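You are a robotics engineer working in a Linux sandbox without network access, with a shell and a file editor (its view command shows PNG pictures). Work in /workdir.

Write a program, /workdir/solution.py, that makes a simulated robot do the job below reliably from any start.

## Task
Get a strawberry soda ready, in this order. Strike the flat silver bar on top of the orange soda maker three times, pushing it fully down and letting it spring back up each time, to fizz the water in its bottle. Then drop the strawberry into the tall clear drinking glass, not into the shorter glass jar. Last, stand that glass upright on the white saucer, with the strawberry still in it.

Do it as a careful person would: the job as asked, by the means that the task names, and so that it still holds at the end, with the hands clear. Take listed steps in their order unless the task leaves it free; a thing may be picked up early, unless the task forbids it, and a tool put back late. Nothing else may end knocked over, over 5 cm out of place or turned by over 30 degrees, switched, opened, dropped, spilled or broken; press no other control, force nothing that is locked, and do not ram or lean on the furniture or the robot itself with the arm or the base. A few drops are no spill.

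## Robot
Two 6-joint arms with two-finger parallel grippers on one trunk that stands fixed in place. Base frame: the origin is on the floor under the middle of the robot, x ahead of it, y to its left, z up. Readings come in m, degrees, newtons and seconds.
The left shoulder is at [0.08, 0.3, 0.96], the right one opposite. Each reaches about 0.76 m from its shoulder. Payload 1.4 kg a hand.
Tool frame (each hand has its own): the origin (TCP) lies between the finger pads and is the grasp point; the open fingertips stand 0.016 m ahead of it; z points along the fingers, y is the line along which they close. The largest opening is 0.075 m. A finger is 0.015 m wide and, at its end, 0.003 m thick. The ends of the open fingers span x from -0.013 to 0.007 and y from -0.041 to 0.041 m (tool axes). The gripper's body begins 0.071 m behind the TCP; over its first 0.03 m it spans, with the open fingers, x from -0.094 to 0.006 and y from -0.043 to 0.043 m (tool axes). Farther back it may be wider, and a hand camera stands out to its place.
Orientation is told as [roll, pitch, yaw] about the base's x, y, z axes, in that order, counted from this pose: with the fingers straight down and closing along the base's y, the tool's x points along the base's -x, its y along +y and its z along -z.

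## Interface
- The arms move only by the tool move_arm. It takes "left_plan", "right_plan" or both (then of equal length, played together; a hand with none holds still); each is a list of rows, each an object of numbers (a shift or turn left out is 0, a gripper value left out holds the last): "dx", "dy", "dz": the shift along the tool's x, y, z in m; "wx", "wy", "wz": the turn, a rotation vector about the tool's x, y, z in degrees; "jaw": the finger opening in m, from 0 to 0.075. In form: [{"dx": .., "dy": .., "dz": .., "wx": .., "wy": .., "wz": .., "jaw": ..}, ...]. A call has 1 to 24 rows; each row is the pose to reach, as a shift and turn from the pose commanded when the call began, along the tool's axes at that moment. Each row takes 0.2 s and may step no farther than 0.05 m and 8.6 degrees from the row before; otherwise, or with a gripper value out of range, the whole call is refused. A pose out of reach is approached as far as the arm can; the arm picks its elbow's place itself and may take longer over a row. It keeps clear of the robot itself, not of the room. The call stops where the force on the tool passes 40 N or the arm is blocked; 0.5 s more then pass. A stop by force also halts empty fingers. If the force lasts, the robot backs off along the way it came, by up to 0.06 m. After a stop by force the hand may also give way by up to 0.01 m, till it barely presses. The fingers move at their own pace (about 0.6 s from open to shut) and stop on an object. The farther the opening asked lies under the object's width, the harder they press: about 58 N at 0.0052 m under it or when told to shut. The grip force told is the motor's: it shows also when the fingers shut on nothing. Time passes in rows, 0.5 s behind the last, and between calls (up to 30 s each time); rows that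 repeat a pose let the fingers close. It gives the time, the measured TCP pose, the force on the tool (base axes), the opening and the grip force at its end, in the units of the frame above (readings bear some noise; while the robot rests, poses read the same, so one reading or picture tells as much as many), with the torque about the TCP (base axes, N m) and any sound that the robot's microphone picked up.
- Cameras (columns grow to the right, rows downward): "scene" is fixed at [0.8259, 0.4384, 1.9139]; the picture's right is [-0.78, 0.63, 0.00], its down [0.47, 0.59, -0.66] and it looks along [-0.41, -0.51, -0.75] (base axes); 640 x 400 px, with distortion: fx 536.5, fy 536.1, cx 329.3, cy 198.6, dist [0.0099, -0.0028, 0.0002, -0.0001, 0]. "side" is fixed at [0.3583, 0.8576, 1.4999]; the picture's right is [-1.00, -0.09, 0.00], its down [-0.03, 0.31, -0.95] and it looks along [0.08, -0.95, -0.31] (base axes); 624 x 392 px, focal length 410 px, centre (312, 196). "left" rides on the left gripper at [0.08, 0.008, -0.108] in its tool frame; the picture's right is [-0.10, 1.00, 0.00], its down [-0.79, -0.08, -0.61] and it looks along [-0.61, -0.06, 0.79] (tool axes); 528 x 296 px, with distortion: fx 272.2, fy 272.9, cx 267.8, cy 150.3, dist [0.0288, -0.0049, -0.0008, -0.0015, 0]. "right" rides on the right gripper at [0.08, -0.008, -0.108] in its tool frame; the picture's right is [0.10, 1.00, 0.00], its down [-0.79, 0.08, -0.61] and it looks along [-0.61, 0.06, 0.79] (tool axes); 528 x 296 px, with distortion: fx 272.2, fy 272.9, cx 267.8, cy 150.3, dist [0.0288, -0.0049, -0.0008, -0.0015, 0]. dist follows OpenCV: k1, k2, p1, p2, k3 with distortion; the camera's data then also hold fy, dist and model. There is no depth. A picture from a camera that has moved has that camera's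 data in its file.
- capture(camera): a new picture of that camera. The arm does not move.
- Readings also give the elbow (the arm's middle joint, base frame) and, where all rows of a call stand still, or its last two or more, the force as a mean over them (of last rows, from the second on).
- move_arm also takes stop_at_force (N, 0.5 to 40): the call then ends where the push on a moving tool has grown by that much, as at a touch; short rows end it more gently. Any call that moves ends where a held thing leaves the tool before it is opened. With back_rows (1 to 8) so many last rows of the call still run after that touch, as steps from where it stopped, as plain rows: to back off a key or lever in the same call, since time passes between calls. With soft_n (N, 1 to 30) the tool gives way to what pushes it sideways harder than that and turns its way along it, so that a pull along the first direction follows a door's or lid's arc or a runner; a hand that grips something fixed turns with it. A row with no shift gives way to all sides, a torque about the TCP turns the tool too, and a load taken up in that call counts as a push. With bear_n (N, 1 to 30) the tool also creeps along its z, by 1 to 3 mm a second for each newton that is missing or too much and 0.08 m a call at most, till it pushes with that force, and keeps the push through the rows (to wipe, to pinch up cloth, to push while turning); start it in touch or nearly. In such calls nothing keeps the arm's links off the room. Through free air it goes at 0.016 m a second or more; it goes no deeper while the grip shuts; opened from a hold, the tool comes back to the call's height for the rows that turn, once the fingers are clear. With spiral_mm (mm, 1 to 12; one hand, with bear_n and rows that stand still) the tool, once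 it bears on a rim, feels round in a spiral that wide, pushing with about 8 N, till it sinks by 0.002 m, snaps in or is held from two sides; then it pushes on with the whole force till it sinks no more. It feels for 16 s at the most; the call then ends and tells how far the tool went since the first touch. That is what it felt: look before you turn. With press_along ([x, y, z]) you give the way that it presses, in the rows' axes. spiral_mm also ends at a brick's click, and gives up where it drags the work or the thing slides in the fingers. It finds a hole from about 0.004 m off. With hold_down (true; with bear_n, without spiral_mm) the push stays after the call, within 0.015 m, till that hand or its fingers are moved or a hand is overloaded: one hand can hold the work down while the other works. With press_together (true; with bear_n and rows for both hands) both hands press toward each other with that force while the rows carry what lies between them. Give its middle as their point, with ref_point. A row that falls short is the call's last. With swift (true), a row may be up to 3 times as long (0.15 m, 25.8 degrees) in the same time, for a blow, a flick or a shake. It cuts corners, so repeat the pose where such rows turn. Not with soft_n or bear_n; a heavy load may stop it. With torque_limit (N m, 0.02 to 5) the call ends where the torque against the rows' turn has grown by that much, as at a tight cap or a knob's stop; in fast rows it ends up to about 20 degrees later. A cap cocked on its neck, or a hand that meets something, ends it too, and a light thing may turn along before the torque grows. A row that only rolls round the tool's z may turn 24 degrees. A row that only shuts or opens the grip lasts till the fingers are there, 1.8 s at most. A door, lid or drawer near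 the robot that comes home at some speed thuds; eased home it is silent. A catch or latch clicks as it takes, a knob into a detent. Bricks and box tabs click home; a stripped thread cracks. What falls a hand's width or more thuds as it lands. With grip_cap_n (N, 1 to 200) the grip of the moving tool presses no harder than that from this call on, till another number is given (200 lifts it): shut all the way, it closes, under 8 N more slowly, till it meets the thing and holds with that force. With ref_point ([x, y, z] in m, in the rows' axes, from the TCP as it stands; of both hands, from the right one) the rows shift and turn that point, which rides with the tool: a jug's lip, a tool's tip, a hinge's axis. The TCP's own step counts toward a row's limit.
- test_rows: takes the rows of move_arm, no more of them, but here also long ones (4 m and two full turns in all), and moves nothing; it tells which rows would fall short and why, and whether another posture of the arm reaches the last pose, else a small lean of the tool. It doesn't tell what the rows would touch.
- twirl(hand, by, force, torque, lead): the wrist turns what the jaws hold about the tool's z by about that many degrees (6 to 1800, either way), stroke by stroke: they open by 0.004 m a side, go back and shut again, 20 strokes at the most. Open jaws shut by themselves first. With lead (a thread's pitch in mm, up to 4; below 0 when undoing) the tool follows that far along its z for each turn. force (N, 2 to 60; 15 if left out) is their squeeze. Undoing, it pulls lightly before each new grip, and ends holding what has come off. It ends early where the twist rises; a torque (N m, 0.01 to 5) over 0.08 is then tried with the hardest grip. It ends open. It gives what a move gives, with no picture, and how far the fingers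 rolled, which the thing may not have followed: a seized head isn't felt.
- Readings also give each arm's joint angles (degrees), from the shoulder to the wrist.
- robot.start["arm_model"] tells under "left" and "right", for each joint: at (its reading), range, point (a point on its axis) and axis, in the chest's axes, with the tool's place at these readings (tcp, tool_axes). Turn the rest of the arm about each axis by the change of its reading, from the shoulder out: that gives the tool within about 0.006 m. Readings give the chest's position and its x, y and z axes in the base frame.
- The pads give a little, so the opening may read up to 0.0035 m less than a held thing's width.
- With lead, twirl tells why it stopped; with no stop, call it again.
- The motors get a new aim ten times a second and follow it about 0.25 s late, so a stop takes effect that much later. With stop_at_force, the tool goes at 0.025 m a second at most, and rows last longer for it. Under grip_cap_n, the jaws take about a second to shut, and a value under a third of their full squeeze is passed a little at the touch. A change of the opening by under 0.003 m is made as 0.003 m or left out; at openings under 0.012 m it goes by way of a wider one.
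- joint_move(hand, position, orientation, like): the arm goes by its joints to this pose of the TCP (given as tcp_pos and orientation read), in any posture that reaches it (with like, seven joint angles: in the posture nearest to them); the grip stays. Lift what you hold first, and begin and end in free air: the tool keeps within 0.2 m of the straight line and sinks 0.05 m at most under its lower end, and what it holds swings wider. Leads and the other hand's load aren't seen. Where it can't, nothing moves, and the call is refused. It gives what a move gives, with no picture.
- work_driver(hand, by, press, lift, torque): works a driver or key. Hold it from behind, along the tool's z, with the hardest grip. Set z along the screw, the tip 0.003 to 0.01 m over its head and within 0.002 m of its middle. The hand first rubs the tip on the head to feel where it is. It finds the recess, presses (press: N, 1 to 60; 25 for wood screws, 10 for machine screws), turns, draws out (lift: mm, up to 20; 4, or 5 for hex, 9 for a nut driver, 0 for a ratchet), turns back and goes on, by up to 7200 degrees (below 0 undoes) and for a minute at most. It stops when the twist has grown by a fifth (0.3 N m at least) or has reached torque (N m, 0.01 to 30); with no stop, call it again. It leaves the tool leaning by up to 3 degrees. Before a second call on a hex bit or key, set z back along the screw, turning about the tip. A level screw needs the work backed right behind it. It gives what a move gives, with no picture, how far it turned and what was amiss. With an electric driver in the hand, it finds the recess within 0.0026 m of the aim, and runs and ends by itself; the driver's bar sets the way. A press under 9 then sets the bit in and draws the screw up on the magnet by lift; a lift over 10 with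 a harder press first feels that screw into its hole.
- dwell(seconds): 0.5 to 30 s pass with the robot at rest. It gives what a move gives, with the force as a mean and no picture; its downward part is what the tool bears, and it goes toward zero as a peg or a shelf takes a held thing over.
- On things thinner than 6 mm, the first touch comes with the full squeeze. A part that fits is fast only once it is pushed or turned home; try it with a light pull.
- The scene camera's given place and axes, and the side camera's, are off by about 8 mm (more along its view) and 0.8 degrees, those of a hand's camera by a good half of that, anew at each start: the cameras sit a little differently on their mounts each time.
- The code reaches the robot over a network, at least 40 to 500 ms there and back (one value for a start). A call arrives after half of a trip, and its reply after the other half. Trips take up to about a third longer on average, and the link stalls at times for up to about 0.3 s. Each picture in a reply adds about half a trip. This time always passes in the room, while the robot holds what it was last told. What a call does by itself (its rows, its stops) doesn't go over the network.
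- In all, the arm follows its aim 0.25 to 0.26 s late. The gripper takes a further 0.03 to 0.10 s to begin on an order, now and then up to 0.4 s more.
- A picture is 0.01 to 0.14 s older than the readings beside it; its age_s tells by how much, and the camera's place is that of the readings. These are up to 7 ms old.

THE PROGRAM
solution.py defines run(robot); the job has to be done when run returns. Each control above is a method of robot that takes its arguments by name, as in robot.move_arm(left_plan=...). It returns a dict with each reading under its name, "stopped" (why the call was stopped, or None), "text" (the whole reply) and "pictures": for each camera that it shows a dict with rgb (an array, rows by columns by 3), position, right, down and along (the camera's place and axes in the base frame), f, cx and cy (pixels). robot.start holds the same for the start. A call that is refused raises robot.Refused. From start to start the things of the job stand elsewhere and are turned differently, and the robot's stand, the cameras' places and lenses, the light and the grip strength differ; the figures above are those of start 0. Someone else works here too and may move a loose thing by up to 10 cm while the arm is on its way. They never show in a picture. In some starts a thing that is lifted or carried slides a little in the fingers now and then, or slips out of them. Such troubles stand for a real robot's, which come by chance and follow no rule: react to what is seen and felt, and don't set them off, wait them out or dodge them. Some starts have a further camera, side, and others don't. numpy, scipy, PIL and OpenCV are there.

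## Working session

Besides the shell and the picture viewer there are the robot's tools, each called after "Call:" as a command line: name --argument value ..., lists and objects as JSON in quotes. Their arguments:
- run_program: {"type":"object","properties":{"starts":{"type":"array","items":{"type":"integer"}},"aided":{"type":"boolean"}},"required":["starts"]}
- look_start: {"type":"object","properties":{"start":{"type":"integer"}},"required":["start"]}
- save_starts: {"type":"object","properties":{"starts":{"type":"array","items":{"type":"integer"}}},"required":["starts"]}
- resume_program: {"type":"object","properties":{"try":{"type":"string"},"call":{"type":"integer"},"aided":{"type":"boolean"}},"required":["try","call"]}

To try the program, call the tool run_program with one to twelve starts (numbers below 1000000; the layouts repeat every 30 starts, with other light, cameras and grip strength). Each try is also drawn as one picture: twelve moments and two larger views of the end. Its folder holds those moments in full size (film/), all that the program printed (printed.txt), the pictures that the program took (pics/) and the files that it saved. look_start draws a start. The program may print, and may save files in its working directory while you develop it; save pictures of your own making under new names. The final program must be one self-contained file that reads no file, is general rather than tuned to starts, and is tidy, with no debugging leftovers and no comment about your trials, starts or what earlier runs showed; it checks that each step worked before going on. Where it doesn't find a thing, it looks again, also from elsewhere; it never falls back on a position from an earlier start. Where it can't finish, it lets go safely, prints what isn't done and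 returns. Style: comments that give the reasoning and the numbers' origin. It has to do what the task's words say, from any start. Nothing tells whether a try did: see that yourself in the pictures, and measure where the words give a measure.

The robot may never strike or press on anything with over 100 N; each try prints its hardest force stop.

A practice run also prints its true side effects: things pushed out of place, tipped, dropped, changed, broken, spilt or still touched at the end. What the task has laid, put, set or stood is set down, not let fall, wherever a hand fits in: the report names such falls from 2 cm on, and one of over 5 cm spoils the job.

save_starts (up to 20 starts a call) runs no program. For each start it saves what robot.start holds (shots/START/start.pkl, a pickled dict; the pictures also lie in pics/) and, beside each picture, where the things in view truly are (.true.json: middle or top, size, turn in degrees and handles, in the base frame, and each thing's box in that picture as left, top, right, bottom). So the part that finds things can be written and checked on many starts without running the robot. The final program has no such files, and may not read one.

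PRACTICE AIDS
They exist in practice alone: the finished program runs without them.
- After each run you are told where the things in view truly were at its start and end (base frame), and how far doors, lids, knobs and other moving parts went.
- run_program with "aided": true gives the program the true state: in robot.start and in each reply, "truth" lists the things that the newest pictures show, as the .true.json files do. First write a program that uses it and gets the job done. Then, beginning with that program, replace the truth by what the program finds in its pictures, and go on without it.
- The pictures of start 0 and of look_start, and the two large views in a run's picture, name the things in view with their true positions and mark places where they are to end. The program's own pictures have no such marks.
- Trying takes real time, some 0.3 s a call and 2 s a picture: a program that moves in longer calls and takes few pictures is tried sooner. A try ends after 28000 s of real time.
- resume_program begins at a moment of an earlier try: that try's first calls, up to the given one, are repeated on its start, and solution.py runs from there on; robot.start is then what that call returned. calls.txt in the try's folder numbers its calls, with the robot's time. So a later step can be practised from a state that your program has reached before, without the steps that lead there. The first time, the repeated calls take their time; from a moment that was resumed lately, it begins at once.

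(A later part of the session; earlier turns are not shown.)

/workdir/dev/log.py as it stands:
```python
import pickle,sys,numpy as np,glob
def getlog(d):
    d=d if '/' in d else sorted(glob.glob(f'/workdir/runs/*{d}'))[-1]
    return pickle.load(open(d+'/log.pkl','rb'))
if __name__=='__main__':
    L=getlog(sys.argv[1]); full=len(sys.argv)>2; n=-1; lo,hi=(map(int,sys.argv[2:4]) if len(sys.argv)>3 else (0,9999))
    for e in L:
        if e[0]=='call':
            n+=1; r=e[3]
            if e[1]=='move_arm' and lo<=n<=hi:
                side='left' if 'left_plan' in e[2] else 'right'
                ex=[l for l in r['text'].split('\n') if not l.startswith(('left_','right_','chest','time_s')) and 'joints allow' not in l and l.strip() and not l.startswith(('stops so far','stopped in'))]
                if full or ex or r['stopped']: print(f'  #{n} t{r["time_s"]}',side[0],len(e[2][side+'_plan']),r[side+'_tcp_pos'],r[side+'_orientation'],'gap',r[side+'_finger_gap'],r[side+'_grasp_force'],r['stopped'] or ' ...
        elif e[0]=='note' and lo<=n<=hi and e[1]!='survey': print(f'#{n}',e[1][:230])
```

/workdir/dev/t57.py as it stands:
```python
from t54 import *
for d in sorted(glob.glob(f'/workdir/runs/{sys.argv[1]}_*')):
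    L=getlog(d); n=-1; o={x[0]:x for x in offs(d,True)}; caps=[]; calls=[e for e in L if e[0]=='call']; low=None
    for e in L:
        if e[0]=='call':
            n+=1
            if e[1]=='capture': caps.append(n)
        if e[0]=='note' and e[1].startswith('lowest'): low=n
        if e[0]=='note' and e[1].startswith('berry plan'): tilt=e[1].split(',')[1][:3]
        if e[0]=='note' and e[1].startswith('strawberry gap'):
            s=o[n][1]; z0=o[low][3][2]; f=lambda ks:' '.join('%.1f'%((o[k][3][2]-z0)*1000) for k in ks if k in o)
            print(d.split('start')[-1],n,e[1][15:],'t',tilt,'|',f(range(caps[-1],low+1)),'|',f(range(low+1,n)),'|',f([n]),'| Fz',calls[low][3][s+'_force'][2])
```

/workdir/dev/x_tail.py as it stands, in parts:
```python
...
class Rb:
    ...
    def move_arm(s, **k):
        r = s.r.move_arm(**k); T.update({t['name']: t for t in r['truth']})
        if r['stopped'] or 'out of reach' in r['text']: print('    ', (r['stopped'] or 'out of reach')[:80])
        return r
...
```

```bash
cd /workdir/dev && python3 summ.py 033 | cut -c1-500; python3 t57.py 033; python3 - <<'EOF'
from log import *
L=getlog('033_start52'); n=-1; on=False
for e in L:
    if e[0]=='call':
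        n+=1; r=e[3]
        if on and e[1]=='move_arm':
            s='left' if 'left_plan' in e[2] else 'right'; g=[t for t in r.get('truth',[]) if t['name']=='strawberry']
            print(n,r['time_s'],s[0],r[s+'_tcp_pos'],r[s+'_orientation'],r[s+'_finger_gap'],r[s+'_grasp_force'],r[s+'_force'],g and (g[0]['centre'],g[0]['size']),[l for l in r['text'].split('\n') if 'heard' in l] or '')
    elif e[0]=='note':
        if e[1].startswith('berry plan'): on=True
        if on: print(n,e[1][:120])
        if e[1].startswith('in glass') and on: break
EOF
```

```text
033_start49 175 calls; lever 7.3 7.3 7.3 | final [4, 1, 48] nudged [] 
    #99 strawberry gap 0.0245; #140 glass gap 0.0636; #173 on saucer? 0.0066 cpu 56
033_start50 165 calls; lever 7.3 7.3 7.3 | final [5, -3, 48] nudged [] 
    #90 strawberry gap 0.0254; #129 glass gap 0.0630; #163 on saucer? 0.0080 cpu 55
033_start51 200 calls; lever 1.6 7.1 1.6 7.3 7.3 | final [-1, 2, 49] nudged [(65, [4, -6, 0])] 
    #50 STOP the arm was blocked (hand on something outside); #55 STOP the arm was blocked (hand on something outside); #91 strawberry gap 0.0246; #159 glass gap 0.0672; #198 on saucer? 0.0022 cpu 65
033_start52 157 calls; lever 7.3 7.2 7.3 | final [-2, -1, 48] nudged [] 
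    #86 strawberry gap 0.0235; #122 glass gap 0.0662; #155 on saucer? 0.0023 cpu 52
033_start53 169 calls; lever 7.3 1.7 7.3 1.8 | final [0, -2, 48] nudged [] 
    #59 STOP the arm was blocked (hand on something outside); #65 STOP the arm was blocked (hand on something outside); #94 strawberry gap 0.0245; #131 glass gap 0.0677; #167 on saucer? 0.0042 cpu 54
033_start54 168 calls; lever 2.1 1.8 2.3 | final [1, 3, 49] nudged [] 
    #50 STOP the arm was blocked (hand on something outside); #54 STOP the arm was blocked (hand on something outside); #58 STOP the arm was blocked (hand on something outside); #69 SETBACK the strawberry isn't where it was; #93 strawberry gap 0.0245; #131 glass gap 0.0661; #166 on saucer? 0.0056 cpu 54
033_start55 155 calls; lever 1.8 1.7 1.8 | final [5, -5, 49] nudged [] 
    #50 STOP the arm was blocked (hand on something outside); #54 STOP the arm was blocked (hand on something outside); #58 STOP the arm was blocked (hand on something outside); #84 strawberry gap 0.0255; #119 glass gap 0.0636; #153 on saucer? 0.0087 cpu 51
033_start56 182 calls; lever 1.4 0.3 1.7 | final [5, 0, 49] nudged [] 
    #64 STOP the arm was blocked (hand on something outside); #68 STOP the arm was blocked (hand on something outside); #72 STOP the arm was blocked (hand on something outside); #99 strawberry gap 0.0256; #136 glass gap 0.0696; #180 on saucer? 0.0140 cpu 56
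49 99 0.0245 t  20 | 24.2 14.1 9.7 5.7 1.5 1.0 0.7 0.2 0.0 | 0.1 0.2 0.3 0.3 0.3 0.4 0.4 2.9 | 2.7 | Fz 8.5
50 90 0.0254 t  20 | 24.0 17.3 12.6 6.4 3.3 0.6 0.4 0.0 | 0.1 0.2 0.1 0.3 0.5 1.3 | 0.7 | Fz 7.3
51 91 0.0246 t  20 | 14.6 12.1 6.4 3.0 0.5 0.2 0.0 | 0.2 0.3 0.4 0.5 0.6 0.7 0.6 2.8 | 3.0 | Fz 9.7
52 86 0.0235 t  20 | 14.8 16.1 14.0 10.5 5.7 0.0 | 0.0 -0.1 3.1 | 3.9 | Fz 1.8
53 94 0.0245 t  20 | 14.9 12.0 7.1 1.2 0.3 0.2 0.0 | 0.1 0.2 0.3 0.4 0.5 0.3 0.5 1.7 | 1.3 | Fz 8.9
54 93 0.0245 t  20 | 17.1 14.6 12.0 8.4 3.6 0.0 | 0.0 0.0 0.6 2.9 | 2.9 | Fz 1.5
55 84 0.0255 t  20 | 16.6 17.0 13.5 10.1 5.8 1.8 0.0 | -0.1 0.0 0.1 1.0 | 1.3 | Fz 4.9
56 99 0.0256 t  20 | 13.4 13.2 7.2 3.7 0.4 0.2 0.0 | 0.1 0.1 0.3 0.4 0.4 1.4 | 1.4 | Fz 9.7
71 berry plan right [2.0074, 20.0000] 32.2172
72 121.5 r [0.4682, -0.0356, 1.0568] [-0.1, -34.6, 2.3] 0.05 0.1 [-8.1, -8.4, -5.6] ([0.5, -0.026, 0.905], [0.027, 0.027, 0.031]) 
73 122.8 r [0.4694, -0.0318, 0.9575] [0.2, -20.6, 2.3] 0.05 0.1 [-7.8, -4.5, -1.5] ([0.5, -0.026, 0.905], [0.027, 0.027, 0.031]) 
74 strawberry [[[0.4930, -0.0350, 0.8910], 0.7300, 1.0000]] true [0.5, -0.026, 0.905]
75 123.8 r [0.4821, -0.0348, 0.9367] [0.3, -20.8, 1.9] 0.05 0.1 [-6.3, -3.4, -0.8] ([0.5, -0.026, 0.905], [0.027, 0.027, 0.031]) 
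76 strawberry [[[0.4950, -0.0350, 0.8910], 0.7100, 1.0000]] true [0.5, -0.026, 0.905]
77 124.7 r [0.4907, -0.0353, 0.9192] [0.1, -20.4, 1.9] 0.05 0.1 [-0.5, -1.3, 1.0] ([0.5, -0.026, 0.905], [0.027, 0.027, 0.031]) 
78 125.4 r [0.4912, -0.0353, 0.9205] [0.2, -20.5, 1.9] 0.05 0.0 [-7.2, -3.8, -1.9] ([0.5, -0.026, 0.905], [0.027, 0.027, 0.031]) 
79 126.2 r [0.4925, -0.0346, 0.9184] [0.3, -20.8, 1.9] 0.05 0.0 [1.2, 1.6, 2.3] ([0.5, -0.026, 0.905], [0.027, 0.027, 0.031]) 
80 126.9 r [0.4923, -0.0343, 0.9149] [0.3, -20.7, 1.9] 0.05 0.1 [-0.6, 0.9, 1.5] ([0.5, -0.026, 0.905], [0.027, 0.027, 0.031]) 
81 127.7 r [0.4916, -0.0349, 0.9101] [0.2, -20.5, 1.9] 0.05 0.2 [1.2, 0.8, 1.0] ([0.5, -0.026, 0.905], [0.027, 0.027, 0.031]) 
82 128.4 r [0.4913, -0.0346, 0.9044] [0.1, -20.5, 1.9] 0.05 0.1 [0.4, 1.1, 1.8] ([0.5, -0.026, 0.905], [0.027, 0.027, 0.031]) 
82 lowest [0.0001, 0.0001, -0.0064] 0.0023
83 129.2 r [0.4916, -0.035, 0.9044] [0.1, -20.5, 2.0] 0.05 0.1 [-1.3, -0.4, 0.6] ([0.5, -0.026, 0.905], [0.027, 0.027, 0.031]) 
84 129.9 r [0.4916, -0.0352, 0.9043] [0.1, -20.4, 2.0] 0.05 0.1 [-4.5, -3.7, -2.1] ([0.5, -0.026, 0.905], [0.027, 0.027, 0.031]) 
85 130.7 r [0.4915, -0.0353, 0.9075] [0.1, -20.4, 2.0] 0.05 0.0 [-5.3, -2.6, -2.2] ([0.5, -0.026, 0.905], [0.027, 0.027, 0.031]) 
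85 straddle [0.0003, -0.0006, -0.0033]
86 133.1 r [0.4907, -0.0356, 0.9083] [-0.2, -20.0, 2.1] 0.0235 12.3 [-8.5, -6.2, 0.5] ([0.499, -0.028, 0.906], [0.027, 0.027, 0.031]) 
86 strawberry gap 0.0235
87 134.7 r [0.4906, -0.0359, 0.9406] [0.1, -20.5, 2.0] 0.022 7.0 [-4.3, -2.6, -1.7] ([0.499, -0.028, 0.939], [0.027, 0.027, 0.031]) 
88 136.2 r [0.4912, -0.0354, 1.0486] [-0.1, -39.7, 1.9] 0.022 6.8 [8.7, 5.9, 5.6] ([0.499, -0.028, 1.054], [0.027, 0.027, 0.031]) 
89 138.1 r [0.3348, -0.1558, 1.0538] [0.0, -15.1, 27.4] 0.022 6.2 [4.2, 3.4, 4.1] ([0.342, -0.145, 1.051], [0.027, 0.027, 0.031]) 
90 glass [[[0.3820, -0.1360, 0.8770], 0.6600, 0.9100], [[0.4110, -0.1140, 0.8890], 0.2000, 0.4800]] true [0.388, -0.132, 0.
91 139.8 r [0.3837, -0.1362, 1.0642] [0.1, -24.4, 27.0] 0.022 6.7 [-4.5, -1.9, -5.0] ([0.391, -0.125, 1.065], [0.027, 0.027, 0.031]) 
92 140.8 r [0.3917, -0.1374, 1.0268] [-0.2, -24.0, 27.0] 0.022 6.8 [4.4, 2.5, 2.8] ([0.399, -0.127, 1.028], [0.027, 0.027, 0.031]) 
93 141.6 r [0.3897, -0.1379, 1.0286] [-0.2, -24.3, 27.0] 0.022 6.1 [3.3, 2.1, 1.7] ([0.397, -0.128, 1.03], [0.027, 0.027, 0.031]) 
94 glass [[[0.3870, -0.1370, 0.8860], 0.4200, 0.5900], [[0.4160, -0.1310, 0.8690], 0.2100, 0.7500]] true [0.388, -0.132, 0.
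95 143.2 r [0.3835, -0.1418, 1.0348] [-0.2, -24.3, 27.0] 0.022 6.2 [0.9, 1.3, -1.8] ([0.391, -0.131, 1.036], [0.027, 0.027, 0.031]) 
96 144.1 r [0.3832, -0.1419, 1.0367] [0.0, -24.6, 26.9] 0.037 0.1 [2.6, 1.2, 1.2] ([0.391, -0.131, 0.914], [0.027, 0.027, 0.031]) ['heard: thud']
97 145.3 r [0.3209, -0.1713, 1.0516] [-0.1, -14.6, 26.8] 0.075 0.0 [-1.8, -1.9, -4.2] ([0.391, -0.131, 0.914], [0.027, 0.027, 0.031]) 
98 glass [[[0.3810, -0.1340, 0.8840], 0.7300, 1.0000], [[0.2580, -0.1350, 0.8880], 0.0900, 0.2300]] true [0.388, -0.132, 0.
98 in glass? 0.0002 0.7550
```

```bash
cd /workdir/dev && cat > t64.py <<'EOF'
from log import *
import os
R=[]
for d in sorted(glob.glob('/workdir/runs/0[1-9]*_*')):
    if not os.path.exists(d+'/log.pkl'): continue
    try: L=getlog(d)
    except Exception: continue
    calls=[e for e in L if e[0]=='call']; n=-1
    for e in L:
        if e[0]=='call': n+=1
        elif e[0]=='note' and e[1].startswith('strawberry gap'):
            c=calls[n]; s='left' if 'left_plan' in c[2] else 'right'; r=c[3]; p=calls[n-1][3]
            nxt=[x[3] for x in calls[n+1:n+4] if x[1]=='move_arm']
            b0=[t for t in p.get('truth',[]) if t['name']=='strawberry']; b1=[t for t in r.get('truth',[]) if t['name']=='strawberry']
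            mv=np.round((np.array(b1[0]['centre'])-b0[0]['centre'])*1000) if b0 and b1 else None
            if r[s+'_finger_gap']>0.01: R.append((r[s+'_grasp_force'],d.split('/')[-1],c[2].get('grip_cap_n'),round(r['time_s']-p['time_s'],1),r[s+'_finger_gap'],[(x[s+'_finger_gap'],x[s+'_grasp_force']) for x in nxt[:2]],mv))
R.sort(key=lambda x:-x[0])
for r in R[:22]: print(*r)
print(len(R),np.percentile([r[0] for r in R],[0,10,25,50,75,90,100]))
for r in R[-5:]: print(*r)
EOF
python3 t64.py; grep -l -i "broken" /workdir/runs/*/*.txt /workdir/runs/*/*.json 2>/dev/null | head; ls /workdir/runs/033_start52; sed -n 85,89p /workdir/runs/033_start52/calls.txt | cut -c1-200
```

```text
16.8 029_start39 4 3.0 0.0227 [(0.0234, 6.1), (0.0234, 6.2)] [0. 3. 1.]
15.1 030_start44 4 3.2 0.0221 [(0.0231, 6.3), (0.0231, 6.5)] [0. 0. 0.]
12.3 033_start52 4 2.4 0.0235 [(0.022, 7.0), (0.022, 6.8)] [-1. -2.  1.]
11.1 029_start39 4 2.5 0.0242 [(0.0241, 6.9), (0.0241, 6.5)] [3. 0. 1.]
10.9 022_start43 4 2.0 0.0293 [(0.0258, 5.9), (0.0258, 6.5)] [-1. -1.  0.]
10.9 030_start42 4 3.0 0.0242 [(0.023, 7.8), (0.023, 8.1)] [-3. -3.  0.]
9.2 031_start41 4 2.1 0.0293 [(0.0499, 0.0), (0.0499, 0.2)] [1. 2. 1.]
9.1 028_start39 4 2.9 0.0247 [(0.0252, 6.3), (0.0252, 6.6)] [ 0. -1.  0.]
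8.2 028_start39 4 2.7 0.0237 [(0.0237, 8.0), (0.0237, 7.6)] [0. 0. 1.]
7.6 020_start29 4 2.4 0.0243 [(0.0243, 7.3), (0.0243, 7.7)] [0. 0. 1.]
7.5 014_start29 4 2.4 0.0243 [(0.0243, 7.3), (0.0243, 8.0)] [ 0. -1.  1.]
7.4 011_start9 4 3.0 0.0246 [(0.0246, 6.4), (0.0244, 6.0)] [0. 0. 1.]
7.3 028_start36 4 2.5 0.0218 [(0.0218, 7.0), (0.0211, 5.1)] [0. 0. 1.]
7.3 031_start41 4 3.0 0.0246 [(0.0246, 6.4), (0.0246, 6.9)] [ 1. -1.  1.]
6.9 010_start7 4 2.6 0.0243 [(0.0243, 7.2), (0.0243, 7.3)] [0. 1. 1.]
6.9 021_start40 4 2.4 0.0244 [(0.0242, 5.3), (0.0237, 6.5)] [-5.  6.  1.]
6.9 028_start39 4 2.5 0.0245 [(0.0245, 7.0), (0.0245, 7.3)] [-1. -2.  1.]
6.9 029_start43 4 2.4 0.0244 [(0.0244, 6.9), (0.0232, 4.0)] [ 1. -1.  1.]
6.9 030_start36 4 2.9 0.0242 [(0.0242, 7.0), (0.0246, 3.9)] [0. 0. 1.]
6.9 030_start42 4 2.7 0.0246 [(0.0246, 6.8), (0.0246, 6.4)] [0. 0. 1.]
6.8 020_start28 4 2.5 0.0244 [(0.0244, 6.5), (0.0242, 5.2)] [0. 0. 1.]
6.8 022_start43 4 2.6 0.0244 [(0.0244, 7.0), (0.0244, 7.0)] [ 1. -1.  1.]
130 [ 0.9   2.5   3.1   4.95  6.3   7.3  16.8 ]
2.2 011_start14 4 2.4 0.0256 [(0.0256, 2.5), (0.0256, 2.1)] [0. 0. 1.]
2.1 030_start41 4 2.5 0.0255 [(0.0255, 2.4), (0.0255, 2.9)] [-1.  1.  1.]
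2.1 030_start44 4 2.5 0.0255 [(0.0255, 2.4), (0.0255, 2.4)] [ 1. -1.  1.]
1.4 028_start36 4 3.3 0.0117 [(0.0499, 0.1), (0.0499, 0.1)] [ 5. -2.  1.]
0.9 011_start12 4 5.9 0.0134 [(0.0502, 0.0), (0.0502, 0.1)] [ 0. -2.  0.]
calls.txt
film
film.png
log.pkl
pics
printed.txt
solution.py
85 130.7 s move_arm
86 133.1 s move_arm
87 134.7 s move_arm
88 136.2 s move_arm
89 138.1 s move_arm
```

```bash
cd /workdir/dev && cat > ../solution.py <<'EOF'
def run(robot):
    s = 'left' if robot.start['left_tcp_pos'][2] < 0.95 else 'right'
    def mv(jaw, n=1, **k):
        r = robot.move_arm(**{s + '_plan': [{'jaw': jaw}] * n}, **k)
        return r
    def f(r): return f"t{r['time_s']:.1f} g{r[s + '_finger_gap'] * 1000:.1f} F{r[s + '_grasp_force']:.1f}"
    for cap, starts in ((4, (0.035, 0.04, 0.046, 0.05, 0.052, 0.054, 0.056, 0.058, 0.06, 0.063, 0.07)), (2, (0.03, 0.035, 0.038, 0.04, 0.042, 0.044, 0.046, 0.05, 0.06)), (1, (0.03, 0.035, 0.04, 0.05))):
        for j in starts:
            a = mv(j); b = mv(0.0, grip_cap_n=cap); c = robot.dwell(seconds=0.5); d = robot.dwell(seconds=1.5)
            print(cap, f(a), '|', f(b), '|', f(c), '|', f(d))
EOF
```

```text
(no output)
```

Call:
resume_program --try "033_start50" --call 89 --aided true

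```text
start 50: the program ran to its end; ended at 290 s after 96 calls; force stops 0; side effects: berry is still touched; picture: runs/034_start50/film.png
truly, at the start (base frame, m): soda maker lever middle [0.666, -0.03, 1.245], turned to -0.0 degrees (shut 0.0, open 8.0); strawberry middle [0.437, -0.009, 0.905], turned 101.0 degrees; water glass middle [0.431, -0.117, 0.945], turned 21.0 degrees; saucer middle [0.397, 0.204, 0.902], turned 101.0 degrees; scrub brush middle [0.41, 0.39, 0.925], turned 90.0 degrees; yogurt jar middle [0.48, 0.53, 0.933], turned -90.0 degrees; ice maker button middle [0.576, -0.51, 1.15], slid to -0.0 (shut 0.0, open 0.004); utensil drawer middle [0.5, 0.2, 0.748], slid to 0.0 (shut 0.0, open 0.359); berry bowl middle [0.43, -0.75, 0.916], turned 90.0 degrees; filtered water jug middle [0.665, 0.25, 0.964], turned -90.0 degrees; ice maker water jug middle [0.609, -0.506, 0.995], turned -90.0 degrees; gravity water filter middle [0.68, 0.25, 0.989], turned -90.0 degrees; water filter crock middle [0.68, 0.25, 1.143], turned -90.0 degrees; spoon drawer middle [0.501, -0.385, 0.748], slid to 0.0 (shut 0.0, open 0.359); ice bin middle [0.61, -0.394, 0.965], turned -90.0 degrees; yogurt starter cup middle [0.45, 0.69, 0.92], turned 90.0 degrees
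truly, at the end (base frame, m): soda maker lever middle [0.666, -0.03, 1.245], turned to -0.0 degrees (shut 0.0, open 8.0); strawberry middle [0.437, -0.009, 0.906], turned 93.0 degrees; water glass middle [0.431, -0.118, 0.945], turned 21.0 degrees; saucer middle [0.397, 0.204, 0.902], turned 101.0 degrees; soda maker bottle middle [0.63, -0.03, 1.012], turned -90.0 degrees; scrub brush middle [0.41, 0.39, 0.925], turned 90.0 degrees; utensil drawer middle [0.5, 0.2, 0.748], slid to 0.0 (shut 0.0, open 0.359); yogurt jar middle [0.48, 0.53, 0.933], turned -90.0 degrees; soda maker seal middle [0.63, -0.03, 1.138], slid to -0.0 (shut 0.0, open 0.008); soda maker middle [0.68, -0.03, 1.055], turned -90.0 degrees; filtered water jug middle [0.665, 0.25, 0.964], turned -90.0 degrees; gravity water filter middle [0.68, 0.25, 0.989], turned -90.0 degrees; yogurt starter cup middle [0.45, 0.69, 0.92], turned 90.0 degrees; spoon drawer middle [0.501, -0.385, 0.748], slid to 0.0 (shut 0.0, open 0.359); water filter crock middle [0.68, 0.25, 1.143], turned -90.0 degrees; ice bin middle [0.61, -0.394, 0.965], turned -90.0 degrees
truly, parts that move: soda maker lever turns from 0 (shut) to 8 (open) degrees: -0 at the start, -0 to 7.3 on the way, -0 at the end; ice maker button slides from 0 (shut) to 4 (open) mm: -0 at the start, -0 to -0 on the way, -0 at the end; utensil drawer slides from 0 (shut) to 359 (open) mm: 0 at the start, 0 to 0 on the way, 0 at the end; spoon drawer slides from 0 (shut) to 359 (open) mm: 0 at the start, 0 to 0 on the way, 0 at the end; yogurt maker lid turns from 0 (shut) to 100 (open) degrees: -0 at the start, -0 to -0 on the way, -0 at the end; soda maker seal slides from 0 (shut) to 8 (open) mm: -0 at the start, -0 to 6.8 on the way, -0 at the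 end
4 t131.3 g34.8 F0.1 | t132.8 g25.4 F2.7 | t133.9 g25.4 F2.6 | t136.1 g25.4 F3.3
4 t137.1 g40.4 F0.0 | t139.0 g24.2 F9.2 | t140.1 g24.2 F8.5 | t142.2 g24.2 F8.8
4 t143.6 g46.2 F0.1 | t145.9 g25.0 F4.1 | t147.0 g25.0 F4.8 | t149.1 g25.0 F4.1
4 t150.1 g50.0 F0.0 | t152.6 g25.4 F3.2 | t153.7 g25.4 F3.5 | t155.8 g25.4 F3.1
4 t156.9 g52.2 F0.1 | t159.3 g25.4 F3.1 | t160.4 g25.2 F2.4 | t162.6 g25.2 F3.0
4 t163.6 g54.2 F0.0 | t166.4 g25.2 F4.0 | t167.6 g25.2 F3.9 | t169.7 g25.0 F4.6
4 t170.7 g56.0 F0.2 | t173.4 g24.4 F6.6 | t174.6 g24.4 F6.5 | t176.8 g24.4 F6.9
4 t177.8 g58.4 F0.1 | t180.8 g25.2 F3.8 | t182.0 g25.2 F3.6 | t184.1 g25.2 F4.2
4 t185.1 g60.0 F0.0 | t188.3 g24.8 F4.9 | t189.4 g24.8 F4.4 | t191.6 g24.8 F4.2
4 t192.8 g62.8 F0.1 | t196.3 g24.4 F7.6 | t197.4 g24.4 F7.5 | t199.5 g24.4 F7.3
4 t200.6 g69.6 F0.0 | t204.2 g25.0 F4.0 | t205.3 g25.0 F3.8 | t207.5 g25.0 F4.9
2 t208.3 g30.0 F0.1 | t209.4 g24.0 F10.5 | t210.5 g22.8 F6.4 | t212.6 g22.8 F6.0
2 t213.6 g34.8 F0.0 | t215.2 g23.0 F5.5 | t216.4 g23.0 F6.5 | t218.5 g23.0 F6.1
2 t219.6 g38.0 F0.0 | t221.6 g23.0 F6.2 | t222.7 g23.0 F5.5 | t224.8 g23.0 F5.5
2 t225.9 g40.0 F0.1 | t227.7 g23.2 F5.8 | t228.9 g23.2 F5.8 | t231.0 g23.2 F5.9
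2 t232.1 g42.0 F0.1 | t234.1 g23.6 F3.4 | t235.2 g23.6 F3.2 | t237.3 g23.6 F3.3
2 t238.4 g43.6 F0.0 | t240.7 g23.2 F4.5 | t241.8 g23.2 F4.1 | t243.9 g23.2 F5.2
2 t244.9 g46.2 F0.1 | t247.4 g23.2 F5.5 | t248.5 g23.2 F5.2 | t250.6 g23.2 F4.8
2 t251.7 g50.2 F0.0 | t254.3 g23.2 F5.6 | t255.4 g23.2 F5.8 | t257.5 g23.2 F5.3
2 t258.5 g60.0 F0.1 | t261.8 g23.6 F4.0 | t262.9 g23.6 F3.5 | t265.1 g23.6 F3.4
1 t265.9 g29.6 F0.2 | t267.1 g24.0 F2.7 | t268.3 g24.0 F2.3 | t270.4 g24.0 F2.3
1 t271.4 g34.8 F0.1 | t273.1 g23.6 F3.5 | t274.2 g23.6 F4.1 | t276.3 g23.6 F3.7
1 t277.4 g39.6 F0.1 | t279.2 g23.8 F2.3 | t280.3 g23.8 F2.3 | t282.4 g23.8 F2.6
1 t283.5 g49.8 F0.0 | t286.7 g21.0 F19.3 | t287.8 g22.0 F6.2 | t289.9 g22.0 F5.6
```

```bash
cd /workdir/dev && cat > ../solution.py <<'EOF'
def run(robot):
    s = 'left' if robot.start['left_tcp_pos'][2] < 0.95 else 'right'
    def mv(jaw, n=1, **k):
        return robot.move_arm(**{s + '_plan': [{'jaw': jaw}] * n}, **k)
    def f(r): return f"t{r['time_s']:.1f} g{r[s + '_finger_gap'] * 1000:.1f} F{r[s + '_grasp_force']:.1f} " + str([l for l in r['text'].split('\n') if 'heard' in l] or '')
    for j in (0.027, 0.026, 0.025, 0.024, 0.023, 0.022, 0.021, 0.020, 0.019, 0.018):
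        a = mv(0.032); b = mv(j); c = robot.dwell(seconds=0.5)
        print(j, f(b), '|', f(c))
        if c[s + '_grasp_force'] > 21: break
    mv(0.04)
EOF
```

```text
(no output)
```

Call:
resume_program --try "033_start50" --call 89 --aided false

```text
start 50: the program ran to its end; ended at 165 s after 31 calls; force stops 0; side effects: none; picture: runs/035_start50/film.png
truly, at the start (base frame, m): soda maker lever middle [0.666, -0.03, 1.245], turned to -0.0 degrees (shut 0.0, open 8.0); strawberry middle [0.437, -0.009, 0.905], turned 101.0 degrees; water glass middle [0.431, -0.117, 0.945], turned 21.0 degrees; saucer middle [0.397, 0.204, 0.902], turned 101.0 degrees; scrub brush middle [0.41, 0.39, 0.925], turned 90.0 degrees; yogurt jar middle [0.48, 0.53, 0.933], turned -90.0 degrees; ice maker button middle [0.576, -0.51, 1.15], slid to -0.0 (shut 0.0, open 0.004); utensil drawer middle [0.5, 0.2, 0.748], slid to 0.0 (shut 0.0, open 0.359); berry bowl middle [0.43, -0.75, 0.916], turned 90.0 degrees; filtered water jug middle [0.665, 0.25, 0.964], turned -90.0 degrees; ice maker water jug middle [0.609, -0.506, 0.995], turned -90.0 degrees; gravity water filter middle [0.68, 0.25, 0.989], turned -90.0 degrees; water filter crock middle [0.68, 0.25, 1.143], turned -90.0 degrees; spoon drawer middle [0.501, -0.385, 0.748], slid to 0.0 (shut 0.0, open 0.359); ice bin middle [0.61, -0.394, 0.965], turned -90.0 degrees; yogurt starter cup middle [0.45, 0.69, 0.92], turned 90.0 degrees
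truly, at the end (base frame, m): soda maker lever middle [0.666, -0.03, 1.245], turned to -0.0 degrees (shut 0.0, open 8.0); strawberry middle [0.437, -0.008, 0.905], turned 100.0 degrees; water glass middle [0.431, -0.117, 0.945], turned 21.0 degrees; saucer middle [0.397, 0.204, 0.902], turned 101.0 degrees; soda maker bottle middle [0.63, -0.03, 1.012], turned -90.0 degrees; scrub brush middle [0.41, 0.39, 0.925], turned 90.0 degrees; utensil drawer middle [0.5, 0.2, 0.748], slid to 0.0 (shut 0.0, open 0.359); yogurt jar middle [0.48, 0.53, 0.933], turned -90.0 degrees; soda maker seal middle [0.63, -0.03, 1.138], slid to -0.0 (shut 0.0, open 0.008); soda maker middle [0.68, -0.03, 1.055], turned -90.0 degrees; filtered water jug middle [0.665, 0.25, 0.964], turned -90.0 degrees; gravity water filter middle [0.68, 0.25, 0.989], turned -90.0 degrees; yogurt starter cup middle [0.45, 0.69, 0.92], turned 90.0 degrees; yogurt maker button middle [0.588, 0.48, 0.934], slid to -0.0 (shut 0.0, open 0.004); spoon drawer middle [0.501, -0.385, 0.748], slid to 0.0 (shut 0.0, open 0.359); water filter crock middle [0.68, 0.25, 1.143], turned -90.0 degrees
truly, parts that move: soda maker lever turns from 0 (shut) to 8 (open) degrees: -0 at the start, -0 to -0 on the way, -0 at the end; ice maker button slides from 0 (shut) to 4 (open) mm: -0 at the start, -0 to -0 on the way, -0 at the end; utensil drawer slides from 0 (shut) to 359 (open) mm: 0 at the start, 0 to 0 on the way, 0 at the end; spoon drawer slides from 0 (shut) to 359 (open) mm: 0 at the start, 0 to 0 on the way, 0 at the end; soda maker seal slides from 0 (shut) to 8 (open) mm: -0 at the start, -0 to -0 on the way, -0 at the end; yogurt maker button slides from 0 (shut) to 4 (open) mm: -0 at the start, -0 to -0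 on the way, -0 at the end
0.027 t132.4 g26.8 F0.2  | t133.5 g26.8 F0.3 
0.026 t135.6 g26.0 F1.5  | t136.7 g26.0 F1.1 
0.025 t139.3 g24.0 F9.3  | t140.5 g24.0 F8.7 
0.024 t142.6 g24.8 F4.1  | t143.7 g24.8 F4.7 
0.023 t145.8 g24.4 F7.8  | t146.9 g24.4 F8.0 
0.022 t149.3 g24.0 F10.0  | t150.5 g24.0 F10.3 
0.021 t152.6 g22.8 F15.6  | t153.7 g22.8 F15.4 
0.02 t155.8 g22.4 F15.6  | t156.9 g22.4 F15.2 
0.019 t159.0 g21.6 F17.2  | t160.1 g21.6 F17.7 
0.018 t162.2 g20.6 F19.2  | t163.3 g20.6 F19.7
```

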